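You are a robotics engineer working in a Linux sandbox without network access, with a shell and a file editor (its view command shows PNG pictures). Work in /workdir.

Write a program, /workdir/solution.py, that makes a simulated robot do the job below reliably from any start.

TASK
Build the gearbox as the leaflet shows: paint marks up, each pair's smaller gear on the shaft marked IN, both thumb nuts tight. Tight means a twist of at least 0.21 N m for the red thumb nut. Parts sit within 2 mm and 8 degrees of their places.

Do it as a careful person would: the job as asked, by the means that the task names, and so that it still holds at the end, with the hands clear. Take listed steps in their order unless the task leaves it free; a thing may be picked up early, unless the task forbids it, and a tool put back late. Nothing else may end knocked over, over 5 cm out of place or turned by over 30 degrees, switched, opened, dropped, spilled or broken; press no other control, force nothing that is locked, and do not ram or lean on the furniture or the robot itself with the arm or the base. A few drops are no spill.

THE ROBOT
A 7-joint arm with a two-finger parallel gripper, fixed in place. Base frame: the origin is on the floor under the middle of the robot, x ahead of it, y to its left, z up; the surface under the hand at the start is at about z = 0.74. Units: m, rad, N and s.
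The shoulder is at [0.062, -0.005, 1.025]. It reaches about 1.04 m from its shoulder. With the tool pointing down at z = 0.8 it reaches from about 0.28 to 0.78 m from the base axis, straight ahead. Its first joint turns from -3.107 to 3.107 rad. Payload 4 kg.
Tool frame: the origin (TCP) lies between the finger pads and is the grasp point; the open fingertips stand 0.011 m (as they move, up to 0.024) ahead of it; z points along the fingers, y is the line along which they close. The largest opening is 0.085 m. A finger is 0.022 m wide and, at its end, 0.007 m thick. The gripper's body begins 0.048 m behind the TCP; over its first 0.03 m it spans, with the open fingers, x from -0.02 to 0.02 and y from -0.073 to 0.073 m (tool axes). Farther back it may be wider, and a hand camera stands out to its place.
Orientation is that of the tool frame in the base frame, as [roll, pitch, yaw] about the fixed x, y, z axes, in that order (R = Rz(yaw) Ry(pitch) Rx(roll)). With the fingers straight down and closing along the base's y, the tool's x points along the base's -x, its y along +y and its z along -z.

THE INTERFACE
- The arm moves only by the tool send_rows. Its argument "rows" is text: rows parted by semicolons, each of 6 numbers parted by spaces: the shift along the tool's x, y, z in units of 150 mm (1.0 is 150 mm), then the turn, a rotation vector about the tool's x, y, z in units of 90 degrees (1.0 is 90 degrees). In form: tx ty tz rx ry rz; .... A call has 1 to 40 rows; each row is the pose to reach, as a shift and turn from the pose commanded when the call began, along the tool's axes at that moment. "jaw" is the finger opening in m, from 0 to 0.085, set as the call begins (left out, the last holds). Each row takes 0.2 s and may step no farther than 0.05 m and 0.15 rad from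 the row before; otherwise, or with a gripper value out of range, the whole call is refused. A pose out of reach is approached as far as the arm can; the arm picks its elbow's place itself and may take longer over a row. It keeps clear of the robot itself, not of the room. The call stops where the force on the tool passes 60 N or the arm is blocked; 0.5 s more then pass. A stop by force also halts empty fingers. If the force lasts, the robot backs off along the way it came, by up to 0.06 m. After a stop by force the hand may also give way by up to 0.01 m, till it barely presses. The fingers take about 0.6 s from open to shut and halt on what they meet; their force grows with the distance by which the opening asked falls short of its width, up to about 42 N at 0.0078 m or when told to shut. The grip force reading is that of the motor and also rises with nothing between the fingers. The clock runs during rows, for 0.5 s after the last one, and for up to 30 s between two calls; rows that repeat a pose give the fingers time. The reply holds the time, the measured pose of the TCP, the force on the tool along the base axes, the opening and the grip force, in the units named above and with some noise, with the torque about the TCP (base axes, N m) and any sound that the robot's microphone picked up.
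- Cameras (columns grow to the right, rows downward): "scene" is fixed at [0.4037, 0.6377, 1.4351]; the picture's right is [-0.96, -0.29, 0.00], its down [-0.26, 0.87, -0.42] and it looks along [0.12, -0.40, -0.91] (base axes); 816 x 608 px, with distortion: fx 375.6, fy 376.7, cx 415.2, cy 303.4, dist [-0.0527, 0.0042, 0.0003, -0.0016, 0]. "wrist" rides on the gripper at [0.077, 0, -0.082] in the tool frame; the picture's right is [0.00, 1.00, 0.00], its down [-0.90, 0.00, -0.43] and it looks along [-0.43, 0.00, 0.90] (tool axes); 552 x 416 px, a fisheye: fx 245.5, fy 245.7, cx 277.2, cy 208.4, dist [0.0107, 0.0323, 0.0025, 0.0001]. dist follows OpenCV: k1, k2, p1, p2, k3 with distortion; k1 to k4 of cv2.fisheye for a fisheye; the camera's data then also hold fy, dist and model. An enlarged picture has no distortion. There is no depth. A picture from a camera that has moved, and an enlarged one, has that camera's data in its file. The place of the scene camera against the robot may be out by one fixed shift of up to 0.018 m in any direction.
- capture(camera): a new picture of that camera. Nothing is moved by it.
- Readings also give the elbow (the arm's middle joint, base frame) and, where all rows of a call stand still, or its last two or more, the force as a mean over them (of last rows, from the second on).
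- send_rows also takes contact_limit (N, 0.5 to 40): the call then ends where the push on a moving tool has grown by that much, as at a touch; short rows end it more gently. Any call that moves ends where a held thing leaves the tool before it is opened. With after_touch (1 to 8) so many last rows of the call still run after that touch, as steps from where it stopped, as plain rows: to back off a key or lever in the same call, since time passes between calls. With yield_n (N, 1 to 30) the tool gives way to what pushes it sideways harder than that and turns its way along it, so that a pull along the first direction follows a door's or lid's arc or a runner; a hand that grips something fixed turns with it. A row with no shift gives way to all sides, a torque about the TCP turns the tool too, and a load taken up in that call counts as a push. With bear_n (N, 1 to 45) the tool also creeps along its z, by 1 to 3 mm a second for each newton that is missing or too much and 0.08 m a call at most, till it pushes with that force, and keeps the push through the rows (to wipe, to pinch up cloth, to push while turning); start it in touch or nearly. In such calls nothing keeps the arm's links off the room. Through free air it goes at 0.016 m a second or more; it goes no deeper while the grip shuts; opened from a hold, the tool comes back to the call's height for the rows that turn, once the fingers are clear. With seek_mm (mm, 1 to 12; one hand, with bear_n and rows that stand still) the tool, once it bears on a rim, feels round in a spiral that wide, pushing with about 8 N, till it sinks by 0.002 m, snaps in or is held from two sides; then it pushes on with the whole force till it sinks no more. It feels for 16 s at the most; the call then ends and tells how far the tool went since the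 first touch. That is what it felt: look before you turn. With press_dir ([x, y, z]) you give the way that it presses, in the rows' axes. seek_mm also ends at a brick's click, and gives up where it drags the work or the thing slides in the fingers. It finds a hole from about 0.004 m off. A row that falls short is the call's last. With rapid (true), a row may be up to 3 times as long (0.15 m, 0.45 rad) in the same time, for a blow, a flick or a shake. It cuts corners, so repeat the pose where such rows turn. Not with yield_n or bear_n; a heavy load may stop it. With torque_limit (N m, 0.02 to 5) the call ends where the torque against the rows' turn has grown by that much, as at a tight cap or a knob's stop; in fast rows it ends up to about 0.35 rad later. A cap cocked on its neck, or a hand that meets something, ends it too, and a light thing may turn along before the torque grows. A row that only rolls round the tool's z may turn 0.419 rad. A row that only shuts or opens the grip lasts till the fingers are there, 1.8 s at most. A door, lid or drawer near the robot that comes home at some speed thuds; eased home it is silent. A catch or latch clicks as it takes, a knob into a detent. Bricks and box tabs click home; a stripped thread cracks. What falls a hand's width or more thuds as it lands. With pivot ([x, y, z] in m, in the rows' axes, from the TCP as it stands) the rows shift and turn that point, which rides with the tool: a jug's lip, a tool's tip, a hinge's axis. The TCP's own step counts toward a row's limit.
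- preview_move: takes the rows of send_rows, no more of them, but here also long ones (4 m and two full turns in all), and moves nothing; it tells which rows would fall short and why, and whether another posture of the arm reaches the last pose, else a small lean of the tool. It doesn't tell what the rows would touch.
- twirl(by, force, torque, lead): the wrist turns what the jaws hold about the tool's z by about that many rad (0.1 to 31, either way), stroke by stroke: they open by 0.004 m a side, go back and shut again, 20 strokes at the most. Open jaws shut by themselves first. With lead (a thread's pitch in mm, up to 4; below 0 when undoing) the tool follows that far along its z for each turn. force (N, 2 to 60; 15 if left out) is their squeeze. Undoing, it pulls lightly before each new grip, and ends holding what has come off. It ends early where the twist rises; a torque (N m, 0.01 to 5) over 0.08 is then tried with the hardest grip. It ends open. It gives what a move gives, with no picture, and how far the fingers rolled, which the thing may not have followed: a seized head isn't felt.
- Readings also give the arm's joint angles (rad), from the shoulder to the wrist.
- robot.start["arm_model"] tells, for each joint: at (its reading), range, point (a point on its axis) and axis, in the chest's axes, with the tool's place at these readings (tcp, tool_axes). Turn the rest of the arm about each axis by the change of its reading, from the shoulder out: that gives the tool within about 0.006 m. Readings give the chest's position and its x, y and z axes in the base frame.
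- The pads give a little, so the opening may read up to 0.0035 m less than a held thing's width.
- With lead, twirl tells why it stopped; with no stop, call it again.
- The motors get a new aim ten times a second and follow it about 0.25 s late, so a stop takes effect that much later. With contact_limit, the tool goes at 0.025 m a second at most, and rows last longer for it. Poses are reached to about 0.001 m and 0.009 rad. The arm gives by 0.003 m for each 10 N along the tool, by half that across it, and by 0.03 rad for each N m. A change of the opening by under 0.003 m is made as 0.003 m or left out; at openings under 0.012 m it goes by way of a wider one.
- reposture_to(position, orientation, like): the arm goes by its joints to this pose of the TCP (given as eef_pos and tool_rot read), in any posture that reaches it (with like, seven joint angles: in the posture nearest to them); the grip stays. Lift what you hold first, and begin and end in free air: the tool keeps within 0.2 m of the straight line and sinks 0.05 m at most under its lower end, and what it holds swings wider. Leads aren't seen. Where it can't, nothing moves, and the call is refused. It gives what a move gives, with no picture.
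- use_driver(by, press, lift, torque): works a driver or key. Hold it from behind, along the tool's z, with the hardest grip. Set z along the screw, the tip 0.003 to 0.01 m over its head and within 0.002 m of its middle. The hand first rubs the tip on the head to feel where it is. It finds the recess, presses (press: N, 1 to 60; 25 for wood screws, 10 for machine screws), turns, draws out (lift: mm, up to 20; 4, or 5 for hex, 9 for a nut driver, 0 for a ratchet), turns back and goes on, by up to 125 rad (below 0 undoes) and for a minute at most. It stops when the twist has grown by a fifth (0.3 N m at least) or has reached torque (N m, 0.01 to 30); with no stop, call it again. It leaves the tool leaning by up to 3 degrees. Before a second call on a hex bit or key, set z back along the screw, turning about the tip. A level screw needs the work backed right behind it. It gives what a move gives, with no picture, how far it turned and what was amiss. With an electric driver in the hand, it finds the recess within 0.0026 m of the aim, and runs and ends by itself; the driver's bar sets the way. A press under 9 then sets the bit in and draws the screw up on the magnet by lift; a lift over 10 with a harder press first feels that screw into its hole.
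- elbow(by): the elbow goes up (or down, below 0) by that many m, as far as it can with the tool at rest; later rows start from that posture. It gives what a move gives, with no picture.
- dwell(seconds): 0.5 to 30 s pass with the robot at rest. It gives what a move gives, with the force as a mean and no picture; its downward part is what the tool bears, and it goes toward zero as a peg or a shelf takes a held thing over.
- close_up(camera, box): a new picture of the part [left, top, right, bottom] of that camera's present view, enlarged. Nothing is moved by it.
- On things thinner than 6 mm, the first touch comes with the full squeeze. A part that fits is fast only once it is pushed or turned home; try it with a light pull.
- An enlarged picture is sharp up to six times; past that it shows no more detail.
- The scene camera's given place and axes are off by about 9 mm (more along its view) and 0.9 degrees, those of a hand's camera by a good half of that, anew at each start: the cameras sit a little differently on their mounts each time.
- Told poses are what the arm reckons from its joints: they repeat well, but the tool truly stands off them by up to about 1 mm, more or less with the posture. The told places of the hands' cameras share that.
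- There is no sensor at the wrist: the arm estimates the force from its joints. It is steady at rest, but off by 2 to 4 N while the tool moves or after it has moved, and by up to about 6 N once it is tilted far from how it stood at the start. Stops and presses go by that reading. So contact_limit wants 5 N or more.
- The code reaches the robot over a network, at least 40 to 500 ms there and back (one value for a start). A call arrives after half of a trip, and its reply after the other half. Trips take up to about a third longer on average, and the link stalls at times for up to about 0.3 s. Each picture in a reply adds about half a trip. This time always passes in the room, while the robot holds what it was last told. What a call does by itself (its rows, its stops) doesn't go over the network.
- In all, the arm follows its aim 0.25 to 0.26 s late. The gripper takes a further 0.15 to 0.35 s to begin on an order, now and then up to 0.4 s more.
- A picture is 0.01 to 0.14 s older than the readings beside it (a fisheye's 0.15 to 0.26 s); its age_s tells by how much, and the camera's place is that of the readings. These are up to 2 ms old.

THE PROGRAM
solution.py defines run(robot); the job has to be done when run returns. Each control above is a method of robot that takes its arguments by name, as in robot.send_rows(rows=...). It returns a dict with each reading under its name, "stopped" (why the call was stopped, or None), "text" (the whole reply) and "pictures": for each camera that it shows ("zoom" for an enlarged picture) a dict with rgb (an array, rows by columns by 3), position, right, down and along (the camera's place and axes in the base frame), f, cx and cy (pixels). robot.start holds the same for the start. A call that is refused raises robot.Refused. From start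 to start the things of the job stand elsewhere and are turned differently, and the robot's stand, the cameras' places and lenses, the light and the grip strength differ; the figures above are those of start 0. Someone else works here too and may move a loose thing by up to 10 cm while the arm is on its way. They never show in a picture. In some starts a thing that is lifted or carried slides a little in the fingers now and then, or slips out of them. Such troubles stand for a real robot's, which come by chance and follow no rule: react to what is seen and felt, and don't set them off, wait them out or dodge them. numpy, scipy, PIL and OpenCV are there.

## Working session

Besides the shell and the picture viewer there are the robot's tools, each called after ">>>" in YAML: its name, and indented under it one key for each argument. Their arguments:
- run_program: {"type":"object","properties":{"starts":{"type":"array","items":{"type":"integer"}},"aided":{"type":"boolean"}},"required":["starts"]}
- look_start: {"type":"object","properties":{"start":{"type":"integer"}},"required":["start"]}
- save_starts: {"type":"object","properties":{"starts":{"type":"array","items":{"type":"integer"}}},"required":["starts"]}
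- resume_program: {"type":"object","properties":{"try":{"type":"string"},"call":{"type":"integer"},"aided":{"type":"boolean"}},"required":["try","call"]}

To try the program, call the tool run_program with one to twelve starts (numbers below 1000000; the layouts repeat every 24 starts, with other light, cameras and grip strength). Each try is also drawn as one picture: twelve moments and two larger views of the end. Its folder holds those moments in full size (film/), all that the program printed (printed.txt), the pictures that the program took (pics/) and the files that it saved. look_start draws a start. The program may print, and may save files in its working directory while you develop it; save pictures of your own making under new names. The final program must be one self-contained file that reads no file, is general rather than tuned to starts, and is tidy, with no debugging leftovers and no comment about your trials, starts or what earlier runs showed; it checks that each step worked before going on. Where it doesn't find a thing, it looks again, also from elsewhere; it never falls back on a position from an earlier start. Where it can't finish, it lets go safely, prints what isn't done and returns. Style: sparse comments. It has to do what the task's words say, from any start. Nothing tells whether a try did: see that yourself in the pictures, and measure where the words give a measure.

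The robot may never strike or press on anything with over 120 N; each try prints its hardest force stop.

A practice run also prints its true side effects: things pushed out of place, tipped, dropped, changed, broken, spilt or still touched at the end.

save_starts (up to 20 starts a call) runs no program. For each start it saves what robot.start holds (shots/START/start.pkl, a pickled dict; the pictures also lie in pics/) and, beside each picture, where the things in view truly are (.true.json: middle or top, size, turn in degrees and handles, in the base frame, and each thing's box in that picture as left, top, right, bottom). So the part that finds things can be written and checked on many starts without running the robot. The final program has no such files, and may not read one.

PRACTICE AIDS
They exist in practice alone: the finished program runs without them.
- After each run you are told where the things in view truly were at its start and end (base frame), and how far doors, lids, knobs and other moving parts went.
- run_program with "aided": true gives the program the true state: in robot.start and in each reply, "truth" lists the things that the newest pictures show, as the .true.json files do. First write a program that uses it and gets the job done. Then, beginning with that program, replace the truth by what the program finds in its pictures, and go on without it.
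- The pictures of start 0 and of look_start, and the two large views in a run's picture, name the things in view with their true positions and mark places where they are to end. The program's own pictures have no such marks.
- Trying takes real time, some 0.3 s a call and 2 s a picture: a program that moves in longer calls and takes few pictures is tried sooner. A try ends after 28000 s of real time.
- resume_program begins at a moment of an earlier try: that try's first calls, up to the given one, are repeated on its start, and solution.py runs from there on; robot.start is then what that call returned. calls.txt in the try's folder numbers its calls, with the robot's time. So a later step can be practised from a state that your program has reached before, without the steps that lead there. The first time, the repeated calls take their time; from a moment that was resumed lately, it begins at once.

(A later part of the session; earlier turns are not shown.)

```bash
cd /workdir; ls; wc -l src/*; cat mk.sh
```

```text
__pycache__
d1.py
d2.py
d3.py
d4.py
dev.py
dv.py
e1.py
geo0.py
geo1.py
geo2.py
geo3.py
lib0.py
mk.sh
mont.py
pc.py
pics
pv.py
runs
shots
solution.py
src
start0
tmp
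vis0.py
  388 src/a_core.py
   83 src/b_gearbox.py
  165 src/c_rings.py
  468 src/d_job.py
   24 src/t_h.py
   36 src/t_survey.py
   30 src/z_debug.py
 1194 total
#!/bin/bash
cd /workdir
if [ "$1" = final ]; then cat src/[a-m]_*.py | grep -v 'trace(' > solution.py; else cat src/[a-m]_*.py src/z_debug.py $1 > solution.py; fi
python3 -m py_compile solution.py
```

```bash
cd /workdir; cat src/a_core.py
```

```text
"""Builds the gearbox: bushes, five gear pairs, spacers, bearing plate, bearings, thumb nuts."""
import math
from dataclasses import dataclass
from itertools import combinations, product

import cv2
import numpy as np
from scipy.ndimage import maximum_filter, uniform_filter1d
from scipy.optimize import least_squares
from scipy.spatial.transform import Rotation

MM = 0.001
X, Y, Z = np.eye(3)
TABLE = 0.74
SAFE = 0.925
SHOULDER = np.array([0.06, 0.0, 1.025])
WRIST_TO_TCP = 0.31
ARM_SPAN = 0.715
PALM = np.array([[x, 0, z] for x, z in ((-20, -48), (20, -48), (-38, -78), (38, -78))]) * MM
CAMERA_AT = np.array([0.077, 0.0, -0.0821])
CAMERA_AXES = np.array([[0, -0.9028, -0.43], [1, 0, 0], [0, -0.43, 0.9028]])


class Trouble(Exception):
    """A step that could not be done."""


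# ---------------------------------------------------------------- geometry

def turn(vector):
    return Rotation.from_rotvec(vector).as_matrix()


def turn_of(matrix):
    return Rotation.from_matrix(matrix).as_rotvec()


def wrap(angle):
    return (angle + math.pi) % math.tau - math.pi


def toward(angle):
    return np.stack([np.cos(angle), np.sin(angle), np.zeros_like(angle)], -1)


def at_height(point, z):
    return np.array([point[0], point[1], z])


def apart(a, b):
    return math.hypot(a[0] - b[0], a[1] - b[1])


def azimuth(point):
    return math.atan2(point[1] - SHOULDER[1], point[0] - SHOULDER[0])


def pointing_down(heading):
    """Tool axes with the fingers down and the camera's side toward the heading."""
    return turn(heading * Z) @ np.diag([1.0, -1.0, -1.0])


def tip_length(opening):
    """How far the fingertips stand ahead of the TCP."""
    return np.interp(opening, [0.02, 0.04, 0.06, 0.085], [0.0242, 0.0225, 0.0187, 0.011])


def stretch(point, axes):
    return np.linalg.norm(point - WRIST_TO_TCP * axes[:, 2] - SHOULDER)


@dataclass(eq=False)
class Pose:
    p: np.ndarray
    R: np.ndarray

    def __call__(self, local):
        return self.p + np.asarray(local) @ self.R.T

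    def __matmul__(self, other):
        return Pose(self(other.p), self.R @ other.R)

    def local(self, point):
        return (point - self.p) @ self.R

    def inverse(self):
        return Pose(-self.p @ self.R, self.R.T)

    def nudged(self, change):
        return Pose(self(change[:3]), self.R @ turn(change[3:6]))

    def moved(self, shift):
        return Pose(self.p + shift, self.R)

    def at(self, z):
        return Pose(at_height(self.p, z), self.R)

    @property
    def yaw(self):
        return math.atan2(self.R[1, 0], self.R[0, 0])

    @property
    def tilt(self):
        return math.acos(min(1.0, abs(self.R[2, 2])))


def level(point, yaw=0.0):
    return Pose(np.array(point, float), turn(yaw * Z))


def plane_grid(pose, half_x, half_y, step):
    x, y = np.meshgrid(np.arange(-round(half_x / step), round(half_x / step) + 1) * step,
                       np.arange(-round(half_y / step), round(half_y / step) + 1) * step)
    return pose(np.stack([x, y, 0 * x], -1))


# ---------------------------------------------------------------- pictures

def fisheye_pixels(lens, q):
    r = np.hypot(q[..., 0], q[..., 1])
    angle = np.arctan2(r, q[..., 2])
    scale = angle * np.polyval([*lens['dist'][::-1], 1], angle * angle) / np.maximum(r, 1e-12)
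    return np.stack([lens['cx'] + lens['f'] * scale * q[..., 0], lens['cy'] + lens['fy'] * scale * q[..., 1]], -1)


class View:
    """A picture of the hand camera, with the error of its mount taken out."""

    def __init__(self, picture, mount):
        self.lens = picture
        self.image = np.asarray(picture['rgb'], np.float32)
        axes = np.array([picture['right'], picture['down'], picture['along']]).T
        self.told = Pose(np.array(picture['position'], float), turn(turn_of(axes)))
        self.tool = self.told @ Pose(CAMERA_AT, turn(turn_of(CAMERA_AXES))).inverse()
        self.eye = self.told.nudged(mount)

    def pixels(self, points):
        q = self.eye.local(points)
        if self.lens.get('model') == 'fisheye':
            return fisheye_pixels(self.lens, q)
        return q[..., :2] / np.maximum(q[..., 2:], MM) * self.lens['f'] + [self.lens['cx'], self.lens['cy']]

    def colours(self, points):
        uv = self.pixels(points).astype(np.float32)
        return cv2.remap(self.image, uv[..., 0], uv[..., 1], cv2.INTER_LINEAR, borderMode=cv2.BORDER_REPLICATE)

    def shows(self, points, border=4):
        uv = self.pixels(points)
        return ((uv > border) & (uv < np.array(self.image.shape[1::-1]) - 1 - border)).all(-1)


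def tones(colours):
    """Colours on a scale on which an edge counts about the same in light and in shade."""
    return np.sqrt(colours + 10)


def circle(radius, z=0.0, x=0.0, count=48):
    """Outline points as rows of place, normal and tangent."""
    normal = toward(np.arange(count) * math.tau / count)
    return np.stack([[x, 0, z] + radius * normal, normal, np.cross(Z, normal)], 1)


def segment(a, b, normal, count):
    along = np.subtract(b, a) / math.dist(a, b)
    return np.stack([np.linspace(a, b, count), np.tile(normal, (count, 1)), np.tile(along, (count, 1))], 1)


def rectangle(half_x, half_y, corner, counts, centre=(0, 0, 0)):
    sides = []
    for s in (-1, 1):
        sides.append(segment(centre + s * half_y * Y - (half_x - corner) * X,
                             centre + s * half_y * Y + (half_x - corner) * X, s * Y, counts[0]))
        sides.append(segment(centre + s * half_x * X - (half_y - corner) * Y,
                             centre + s * half_x * X + (half_y - corner) * Y, s * X, counts[1]))
    return np.concatenate(sides)


def flanks(x, radius, low, high, eye, count):
    """The two side lines of an upright rod as seen from the eye."""
    bearing = math.atan2(eye[1], eye[0] - x)
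    spread = math.acos(min(1.0, radius / math.hypot(eye[0] - x, eye[1])))
    return np.concatenate([segment(x * X + radius * n + low * Z, x * X + radius * n + high * Z, n, count)
                           for n in toward(np.array([bearing - spread, bearing + spread]))])


class Edges:
    """The picture's edges that lie within reach of an outline."""

    def __init__(self, view, pose, outline, reach):
        steps = np.linspace(-reach, reach, 21)
        place, normal, tangent = outline.transpose(1, 0, 2)
        across = tones(view.colours(pose(place[:, None] + normal[:, None] * steps[:, None])))
        across = cv2.GaussianBlur(across, (5, 1), 0.8)
        slope = np.linalg.norm(across[:, 2:] - across[:, :-2], axis=2)
        peak = np.clip(slope.argmax(1), 1, slope.shape[1] - 2)
        a, b, c = (slope[np.arange(len(peak)), peak + k] for k in (-1, 0, 1))
        shift = np.clip(0.5 * (a - c) / np.minimum(a - 2 * b + c, -1e-6), -1, 1)
        edge = pose(place + normal * ((peak + 1 + shift) * reach / 10 - reach)[:, None])
        good = (b >= a) & (b >= c) & (b > 0.15) & view.shows(edge)
        along = view.pixels(edge + 0.1 * MM * tangent @ pose.R.T) - view.pixels(edge)
        along /= np.maximum(np.linalg.norm(along, axis=1, keepdims=True), 1e-9)
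        self.view, self.size = view, len(outline)
        self.place, self.uv = place[good], view.pixels(edge)[good]
        self.normal = along[good, ::-1] * [1, -1]

    def misfit(self, pose):
        return ((self.view.pixels(pose(self.place)) - self.uv) * self.normal).sum(1)

    def share(self, pose, tolerance=1.0):
        return np.count_nonzero(np.abs(self.misfit(pose)) < tolerance) / self.size


def contrast(view, places, normals, tangents, gap):
    """How plainly edges run along outlines; the arrays have the shape (outlines, points, 3)."""
    across, along = (np.linalg.norm(tones(view.colours(places + gap * way)) - tones(view.colours(places - gap * way)),
                                    axis=-1) for way in (normals, tangents))
    return ((across ** 2 - along ** 2) / (across ** 2 + along ** 2 + 0.5) * view.shows(places)).mean(-1)


def clearest(views, poses, outline, gap):
    """The pose, out of those given, in which the outline lies best on edges, and its contrast."""
    axes = np.array([pose.R.T for pose in poses])
    places = np.array([pose.p for pose in poses])[:, None] + outline[:, 0] @ axes
    scores = np.mean([contrast(view, places, outline[:, 1] @ axes, outline[:, 2] @ axes, gap) for view in views], 0)
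    return poses[scores.argmax()], scores.max()


def shifted(pose, half, step):
    return [Pose(place, pose.R) for place in plane_grid(pose, half, half, step).reshape(-1, 3)]


def edge_map(view, ground):
    """Between 0 and 1 for each point of a grid of half millimetres: how plain an edge lies there."""
    image = cv2.GaussianBlur(tones(view.colours(ground)), (0, 0), 1.2)
    return np.tanh(np.hypot(cv2.Sobel(image, -1, 1, 0), cv2.Sobel(image, -1, 0, 1)).max(2) / 4) ** 2


def slid(view, point, z):
    """The point moved along its line of sight to the height z."""
    return view.eye.p + (point - view.eye.p) * (z - view.eye.p[2]) / (point[2] - view.eye.p[2])


def solve(misfit, count):
    return least_squares(misfit, np.zeros(count), loss='cauchy', f_scale=0.7, x_scale=MM, max_nfev=15).x


def fit(views, pose, outline, reaches, slack):
    """Fits an outline to pictures. Slack is the give of the pose along and about its own axes."""
    slack = np.array(slack, float)
    free = np.eye(6)[slack > 0]
    for reach in reaches:
        found = [Edges(view, pose, outline(view, pose) if callable(outline) else outline, reach) for view in views]

        def misfit(change):
            moved = pose.nudged(change @ free)
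            return np.concatenate([e.misfit(moved) for e in found] + [change / slack[slack > 0]])

        pose = pose.nudged(solve(misfit, len(free)) @ free)
    return pose, found


def share_of(found, pose, tolerance=1.0):
    return np.mean([edges.share(pose, tolerance) for edges in found])


# ---------------------------------------------------------------- the arm

def reachable(pose):
    """The pose, leant outward as far as the arm needs to reach it."""
    hinge = np.cross(toward(azimuth(pose.p)), Z)
    for angle in np.arange(0, 1.2, 0.01):
        axes = turn(angle * hinge) @ pose.R
        if stretch(pose.p, axes) <= ARM_SPAN:
            break
    return Pose(pose.p, axes)


def swing_and_lean(pose):
    """How far the hand is turned from facing outward, and the turn that leans it."""
    hinge = np.cross(-Z, pose.R[:, 2])
    lean = hinge * pose.tilt / max(np.linalg.norm(hinge), 1e-9)
    return wrap(Pose(pose.p, turn(-lean) @ pose.R).yaw - azimuth(pose.p)), lean


def straight(start, goal, step):
    spin = turn_of(start.R.T @ goal.R)
    count = max(1, math.ceil(max(math.dist(goal.p, start.p) / step, np.linalg.norm(spin) / 0.12)))
    return [Pose(start.p + (goal.p - start.p) * t, start.R @ turn(spin * t)) for t in np.arange(1, count + 1) / count]


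def sweep(start, goal):
    """Poses on a straight line; the hand turns the way its last joint allows and leans where reach needs it."""
    swing, lean = zip(swing_and_lean(start), swing_and_lean(goal))
    rough = max(math.dist(goal.p, start.p) / 0.035, abs(swing[1] - swing[0]) / 0.13, 1)
    for count in range(math.ceil(rough), 400):
        poses = [start]
        for t in np.arange(1, count) / count:
            p = start.p + (goal.p - start.p) * t
            heading = azimuth(p) + swing[0] + (swing[1] - swing[0]) * t
            poses.append(reachable(Pose(p, turn(lean[0] + (lean[1] - lean[0]) * t) @ pointing_down(heading))))
        poses.append(goal)
        if all(np.linalg.norm(turn_of(a.R.T @ b.R)) < 0.14 for a, b in zip(poses, poses[1:])):
            break
    return poses[1:]


class Arm:
    def __init__(self, robot):
        self.robot = robot
        self.lens = robot.start['pictures']['wrist']
        self.mount = np.zeros(6)
        self.read(robot.start)
        self.aim = self.pose

    def read(self, reply):
        self.reply = reply
        self.pose = Pose(np.array(reply['eef_pos'], float), Rotation.from_euler('xyz', reply['tool_rot']).as_matrix())
        self.opening = reply['opening']
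        self.force = np.array(reply['contact_force'], float)
        return reply

    def special(self, name, **options):
        reply = self.read(getattr(self.robot, name)(**options))
        self.aim = self.pose
        return reply

    def send(self, poses, **options):
        """Runs through the poses; tells whether it got to the end."""
        for first in range(0, len(poses), 40):
            batch = poses[first:first + 40]
            rows = [np.r_[self.aim.local(q.p) / 0.15, turn_of(self.aim.R.T @ q.R) / (math.pi / 2)] for q in batch]
            text = '; '.join(' '.join(f'{value:.5f}' for value in row) for row in rows)
            self.read(self.robot.send_rows(rows=text, **options))
            error = np.r_[batch[-1].local(self.pose.p), turn_of(batch[-1].R.T @ self.pose.R)]
            if self.reply['stopped'] or np.linalg.norm(error[:3]) > 6 * MM:
                self.aim = self.pose
                return False
            # The commanded pose is not told, so its estimate is drawn toward the measured one.
            self.aim = batch[-1].nudged(0.3 * error)
        return True

    def line(self, goal, step=0.03, **options):
        return self.send(straight(self.aim, goal, step), **options)

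    def rise(self, height, **options):
        """Goes straight up to that height, leaning as far as reach needs it."""
        return self.aim.p[2] > height - MM or self.send(sweep(self.aim, reachable(self.aim.at(height))), **options)

    def travel(self, goal, **options):
        return self.send(sweep(self.aim, goal) + [goal], **options)

    def over(self, goal, height=SAFE, **options):
        """Goes to the goal by way of a height at which the hand is clear of everything."""
        corners = [self.aim] + [reachable(pose.at(max(height, pose.p[2]))) for pose in (self.aim, goal)] + [goal]
        return self.send([pose for a, b in zip(corners, corners[1:]) for pose in sweep(a, b)] + [goal], **options)

    def wait(self, rows=1, **options):
        return self.send([self.aim] * rows, **options)

    def holds(self, width):
        return abs(self.opening + MM - width) < 4 * MM

    def roll(self, angle):
        count = max(1, math.ceil(abs(angle) / 0.14))
        return self.send([self.aim.nudged([0, 0, 0, 0, 0, angle * (k + 1) / count]) for k in range(count)])

    def zoom(self, points, margin=0.0):
        """An enlarged picture that holds the points and the margin round them."""
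        eye = (self.pose @ Pose(CAMERA_AT, CAMERA_AXES)).nudged(self.mount)
        around = np.atleast_2d(points)[:, None] + margin * np.r_[eye.R.T[:2], -eye.R.T[:2]]
        uv = fisheye_pixels(self.lens, eye.local(around.reshape(-1, 3)))
        size = np.array(self.lens['rgb'].shape[1::-1])
        half = np.clip(np.ptp(uv, axis=0).max() / 2, 46, 175)
        middle = np.clip((uv.min(0) + uv.max(0)) / 2, half, size - half)
        box = [int(value) for value in (*(middle - half), *(middle + half))]
        return View(self.robot.close_up(camera='wrist', box=box)['pictures']['zoom'], self.mount)


    def look_down(self, point, height, radius, aside=0.0):
        """A picture of the table round the point, from about that height over it."""
        out = toward(azimuth(point))
        axes = pointing_down(azimuth(point)) @ turn(0.2 * Y)
        place = at_height(point, TABLE + height) - axes @ CAMERA_AT + aside * np.cross(Z, out)
        while stretch(place, axes) > ARM_SPAN:
            place = place - 0.01 * out
            axes = axes @ turn(0.03 * Y)
        self.over(Pose(place, axes), max(SAFE, place[2]))
        return self.zoom(point, radius)
```

```bash
cd /workdir; cat src/b_gearbox.py src/c_rings.py
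```

```text
# ---------------------------------------------------------------- the end plate
# Its frame: origin in the middle of the dark base's top, x from IN to OUT, the numbered squares at -y.

BASE_TOP = 12 * MM
SHAFT_X, SHAFT_TOP = 19.8 * MM, 120 * MM
PILLAR_X, PILLAR_TOP, STUD_TOP = 82 * MM, 94 * MM, 119 * MM
FLOOR, PLATE_TOP, BEARING_TOP = 11.5 * MM, 105.5 * MM, 110.5 * MM
SQUARES = np.array([[x, -51, 0] for x in (-40, -20, 0, 20, 40)]) * MM
BASE_OUTLINE = np.concatenate([rectangle(109.4 * MM, 59.4 * MM, 6 * MM, (24, 14))]
                              + [rectangle(8 * MM, 6 * MM, 1.5 * MM, (5, 4), square) for square in SQUARES])
BOX_CORNERS = np.array([[x, y, z] for x in (-1, 1) for y, z in ((-60, 0), (60, 0), (0, 120))]) * [0.1, MM, MM]


def rod_top(x):
    return SHAFT_TOP if abs(x) < 0.05 else STUD_TOP


def rod_outline(view, box, x):
    """The top and sides of the shaft or stud at x."""
    eye = box.local(view.eye.p)
    if abs(x) < 0.05:
        return np.concatenate([circle(4.5 * MM, SHAFT_TOP, x, 36), flanks(x, 6 * MM, 0.095, 0.116, eye, 10)])
    return np.concatenate([circle(3 * MM, STUD_TOP, x, 24), flanks(x, 4 * MM, 0.107, 0.117, eye, 8)])


def end_plate_outline(view, box):
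    return np.concatenate([BASE_OUTLINE] + [rod_outline(view, box, x) for x in (-PILLAR_X, -SHAFT_X, SHAFT_X, PILLAR_X)])


def find_squares(view, centre, half):
    """The end plate's pose from its row of red, yellow, green and blue squares, and how clear they are."""
    grid = plane_grid(level(at_height(centre, TABLE + BASE_TOP)), half, half, MM)
    r, g, b = cv2.blur(view.colours(grid), (5, 5)).transpose(2, 0, 1)
    brightest = np.maximum(np.maximum(r, g), b) + 25
    strengths = [r - np.maximum(g, b), np.minimum(r, g) - b - np.abs(r - g), g - np.maximum(r, b), b - np.maximum(r, g)]
    maps = []
    for strength in strengths:
        mask = np.clip(strength / brightest / 0.2, 0, 1) * view.shows(grid).astype(np.float32)
        maps.append(cv2.blur(mask, (11, 11)) - cv2.blur(mask, (35, 35)))
    best = (0.0, None)
    for yaw in np.radians(np.arange(0, 360, 2)):
        total = 0
        for colour, square in zip(maps, SQUARES):
            shift = np.c_[np.eye(2), -toward(yaw)[:2] * square[0] / MM]
            total = total + cv2.warpAffine(colour, shift, colour.shape[::-1])
        cell = np.unravel_index(total.argmax(), total.shape)
        if total[cell] > best[0]:
            best = (total[cell], level(grid[cell] - turn(yaw * Z) @ SQUARES[2], yaw))
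    return best[1], best[0] / 4


def fit_end_plate(view, guess):
    """The end plate's edges in this picture, or None."""
    box, _ = find_squares(view, guess(SQUARES[2]), 0.075)
    if box is None:
        return None
    shifts = plane_grid(level(0 * Z), 3 * MM, 3 * MM, 1.5 * MM).reshape(-1, 3)
    poses = [level(slid(view, box(SQUARES[2]) + shift, box.p[2] + rise) - turn(yaw * Z) @ SQUARES[2], yaw)
             for rise in np.arange(-30, 31, 2.5) * MM for shift in shifts
             for yaw in box.yaw + np.radians(np.arange(-4, 5))]
    box, _ = clearest([view], poses, BASE_OUTLINE[::2], MM)
    slack = (0.01, 0.01, 0.01, 0.02, 0.02, 0.02)
    box, _ = fit([view], box, BASE_OUTLINE, (2.5 * MM, 2 * MM, 1.5 * MM), slack)
    box, found = fit([view], box, end_plate_outline, (1.5 * MM, 1.2 * MM, MM), slack)
    return found[0] if found[0].share(box) > 0.55 else None


def solve_mount(fits, guess):
    """The camera mount's error and the end plate's pose that agree with the edges of all pictures."""
    start = level(guess.p, guess.yaw)

    def misfit(x):
        box = start.nudged(x[6:])
        for edges in fits:
            edges.view.eye = edges.view.told.nudged(x[:6])
        priors = [x[:3] / 0.01, x[3:6] / 0.02, x[9:11] / 0.001, [(box.p[2] - TABLE - BASE_TOP) / 0.0002]]
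        return np.concatenate([edges.misfit(box) for edges in fits] + priors)

    x = least_squares(misfit, np.zeros(12), x_scale=MM, loss='soft_l1').x
    x = least_squares(misfit, x, x_scale=MM, loss='cauchy').x
    return x[:6], start.nudged(x[6:]), np.median(np.abs(misfit(x)))



# ---------------------------------------------------------------- ring-shaped parts
# A part's frame has its origin in the middle of its top face.

@dataclass(eq=False)
class Kind:
    name: str
    radius: float
    height: float
    circles: tuple
    paint: str = ''
    teeth: int = 0

    def outline(self, count=48):
        return np.concatenate([circle(r * MM, z * MM, count=count) for r, z in self.circles])


def gear(name, paint, teeth):
    disc = ((14.3, -3),) if teeth > 22 else ()
    return Kind(name, 0.9 * (teeth + 2) * MM, 12 * MM, ((7.45, 0), (10, -0.2)) + disc, paint, teeth)


BUSH = Kind('bronze bush', 10 * MM, 9 * MM, ((6.2, -1), (9.95, -1)))
SPACER = Kind('black spacer', 9.5 * MM, 12 * MM, ((7.05, 0), (8.8, 0)))
BEARING = Kind('ball bearing', 14 * MM, 12 * MM, ((8.15, 0), (11.75, 0)))
NUT = Kind('thumb nut', 14 * MM, 14 * MM, ((5.25, 0), (12.35, 0)))
WHITE = gear('white gear', 'white', 22)
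PAIRS = [(gear(f'small {paint} gear', paint, teeth), gear(f'large {paint} gear', paint, 44 - teeth))
         for paint, teeth in (('red', 14), ('yellow', 16), ('green', 18), ('blue', 20))] + [(WHITE, WHITE)]
GEARS = list(dict.fromkeys(kind for pair in PAIRS for kind in pair))
HUES = {'red': 0, 'yellow': 48, 'green': 135, 'blue': 220}


def ring_centres(view, centre, half, radii=(5, 14.5)):
    """Places in the centre's plane round which the picture's edges run in circles, the clearest first."""
    grid = plane_grid(level(centre), half, half, MM / 2)
    image = cv2.GaussianBlur(tones(view.colours(grid)), (0, 0), 0.8)
    field = ((cv2.Sobel(image, -1, 1, 0) + 1j * cv2.Sobel(image, -1, 0, 1)) ** 2).sum(2)
    field = field / (np.abs(field) + 12) * view.shows(grid)
    y, x = np.mgrid[-30:31, -30:31] / 2
    r = np.hypot(x, y)
    kernel = ((r > radii[0]) & (r < radii[1])) * np.exp(-2j * np.arctan2(y, x)) / np.maximum(r, 1)
    kernel /= np.abs(kernel).sum()
    score = cv2.filter2D(field.real, -1, kernel.real) - cv2.filter2D(field.imag, -1, kernel.imag)
    peaks = (score == maximum_filter(score, 31)) & (score > 0.25)
    return grid[peaks][np.argsort(-score[peaks])]


def band(view, pose, low, high, z=0.0, count=48):
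    """The colours on circles between two radii given in mm."""
    around = toward(np.arange(count) * math.tau / count)
    return view.colours(pose((np.linspace(low, high, 3)[:, None, None] * around + z * Z) * MM))


def typical(colours):
    return np.median(colours.reshape(-1, 3), axis=0)


def paint_of(colour):
    hue, saturation, value = cv2.cvtColor(np.float32([[colour]]), cv2.COLOR_RGB2HSV)[0, 0]
    if saturation * value < 30 or saturation < 0.27:
        return 'white'
    return min(HUES, key=lambda paint: abs(wrap(math.radians(hue - HUES[paint]))))


def roughness(view, pose, kind):
    """How plainly teeth stand all round the gear's pitch circle."""
    pitch = 0.9 * kind.teeth
    ring = tones(band(view, pose, pitch - 1.2, pitch + 1.2, -5, 8 * kind.teeth)).mean(2)
    wave = (ring - ring.mean(1, keepdims=True)) * np.exp(1j * np.arange(ring.shape[1]) * math.tau / 8)
    per_tooth = np.abs(uniform_filter1d(wave, 16, mode='wrap')).max(0)
    return np.percentile(per_tooth, 35) / np.median(ring)


def looks_like(view, pose, kind):
    """Whether the colours round this pose are those of the kind."""
    low, high = {BUSH: (7, 9), SPACER: (7, 9.2), BEARING: (9, 11), NUT: (6.2, 11.2)}.get(kind, (8, 9.2))
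    face = np.median(band(view, pose, low, high), axis=0)
    colour = typical(face)
    if kind is BUSH:
        r, g, b = face.T
        return np.mean((r > b + 5) & (r < 1.6 * g) & (r > 0.9 * g)) > 0.7 and colour[0] > 60
    if np.mean(np.abs(tones(face) - tones(colour)).max(1) < 2.5) < 0.75:
        return False
    if kind.teeth:
        return paint_of(colour) == kind.paint and roughness(view, pose, kind) > 0.018
    if kind is NUT:
        r, g, b = np.r_[band(view, pose, 5.8, 6.4), band(view, pose, 10.8, 11.6)].T
        return np.mean(r > 1.3 * np.maximum(g, b)) > 0.9
    around = typical(band(view, pose, 1.2 * kind.radius / MM + 2, 1.2 * kind.radius / MM + 5))
    if np.ptp(colour) > 25 or colour.max() > around.max():
        return False
    beside = np.median(band(view, pose, 11, 12.5), axis=0)
    return kind is BEARING or np.mean(np.abs(tones(beside) - tones(around)).max(1) < 2) > 0.45


def identify(view, centre):
    """The kind of part that stands at this place, its pose and how plain its edges are; or None."""
    if not view.shows(centre + circle(30 * MM, -5 * MM)[:, 0]).all():
        return None
    found = []
    for kind in GEARS + [NUT, BUSH, SPACER, BEARING]:
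        top = level(slid(view, centre, centre[2] + kind.height - 12 * MM))
        if kind.teeth and paint_of(typical(band(view, top, 8, 9.2))) != kind.paint:
            continue
        pose, score = clearest([view], shifted(top, 2 * MM, MM / 2), kind.outline(24), 0.6 * MM)
        if score > 0.4 and looks_like(view, pose, kind):
            rank = 1 + roughness(view, pose, kind) if kind.teeth else 2 * score if kind is NUT else score
            found.append((rank, (kind, pose, score)))
    return max(found, key=lambda item: item[0])[1] if found else None


def fit_loose(views, kind, top):
    """The pose of a loose part from pictures of which the first showed its top at that place."""
    poses = [pose for rise in np.arange(-6, 12, 0.5) * MM
             for pose in shifted(level(slid(views[0], top, TABLE + kind.height + rise)), MM / 2, MM / 2)]
    pose, _ = clearest(views, poses, kind.outline(32), 0.5 * MM)
    pose, found = fit(views, pose, kind.outline(), (0.7 * MM, 0.5 * MM), (0.01, 0.01, 0.01, 0.01, 0.01, 0))
    return pose, min(edges.share(pose, 2.0) for edges in found)


def fit_held(view, kind, guess):
    """The pose of a part between the fingers, where it may have slid or tipped."""
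    pose, outline = guess, kind.outline(32)
    for step, count in ((0.8 * MM, 10), (0.4 * MM, 3)):
        shifts = np.arange(-count, count + 1) * step
        poses = [pose.nudged([x, 0, z, 0, pitch, 0]) for x in shifts for z in shifts[::2] for pitch in (-0.1, 0, 0.1)]
        pose, _ = clearest([view], poses, outline, 0.8 * step)
    pose, found = fit([view], pose, kind.outline(), (0.8 * MM, 0.5 * MM), (0.01, 0.01, 0.01, 0.01, 0.1, 0))
    return pose, share_of(found, pose, 2.0)


def ring_grasp(kind, top, heading, lean):
    """The tool's pose with the fingers beside the part and their lowest corner just over its foot."""
    axes = pointing_down(heading) @ turn(lean * Y)
    corner = top + ((3 if kind is NUT else 1.8) * MM - kind.height) * Z - np.interp(lean, [0, 0.5], [0.011, 0.004]) * toward(heading)
    return Pose(corner - axes @ [-0.011, 0, tip_length(2 * kind.radius)], axes)


# ---------------------------------------------------------------- the bearing plate
# Its frame: origin in the middle of its top face, x along it.

PLATE_HALF = np.array([98, 22]) * MM
PLATE_THICK = 12 * MM
SEAT_RADIUS, STUD_HOLE = 14.1 * MM, 4.5 * MM
PLATE_HOLES = np.concatenate([circle(SEAT_RADIUS, x=s * SHAFT_X, count=40) for s in (-1, 1)]
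                             + [circle(STUD_HOLE, x=s * PILLAR_X, count=20) for s in (-1, 1)])
PLATE_OUTLINE = np.concatenate([PLATE_HOLES, rectangle(*PLATE_HALF, 4 * MM, (30, 8))])


def find_plate(view, centre, half):
    """The bearing plate's rough pose from its two seats, and how plain it is."""
    seats = ring_centres(view, centre, half, (12.9, 15.3))[:30]
    pairs = [(a, b) for a, b in combinations(seats, 2) if abs(apart(a, b) - 2 * SHAFT_X) < 4 * MM]
    poses = [pose for a, b in pairs for more in (-0.03, -0.015, 0, 0.015, 0.03)
             for pose in shifted(level((a + b) / 2, math.atan2(*(b - a)[1::-1]) + more), MM, MM)]
    return clearest([view], poses, PLATE_OUTLINE, MM) if poses else (None, 0.0)


def plate_grasp(plate, along, lean, roll):
    """The tool's pose with the fingers beside the plate and their lowest corner just over its underside."""
    axes = plate.R @ turn(roll * X) @ pointing_down(0) @ turn(lean * Y)
    corner = plate([along - 0.011 * math.cos(lean), 0, 2 * MM - PLATE_THICK + 0.01 * abs(roll)])
    return Pose(corner - axes @ [-0.011, 0, tip_length(2 * PLATE_HALF[1])], axes)
```

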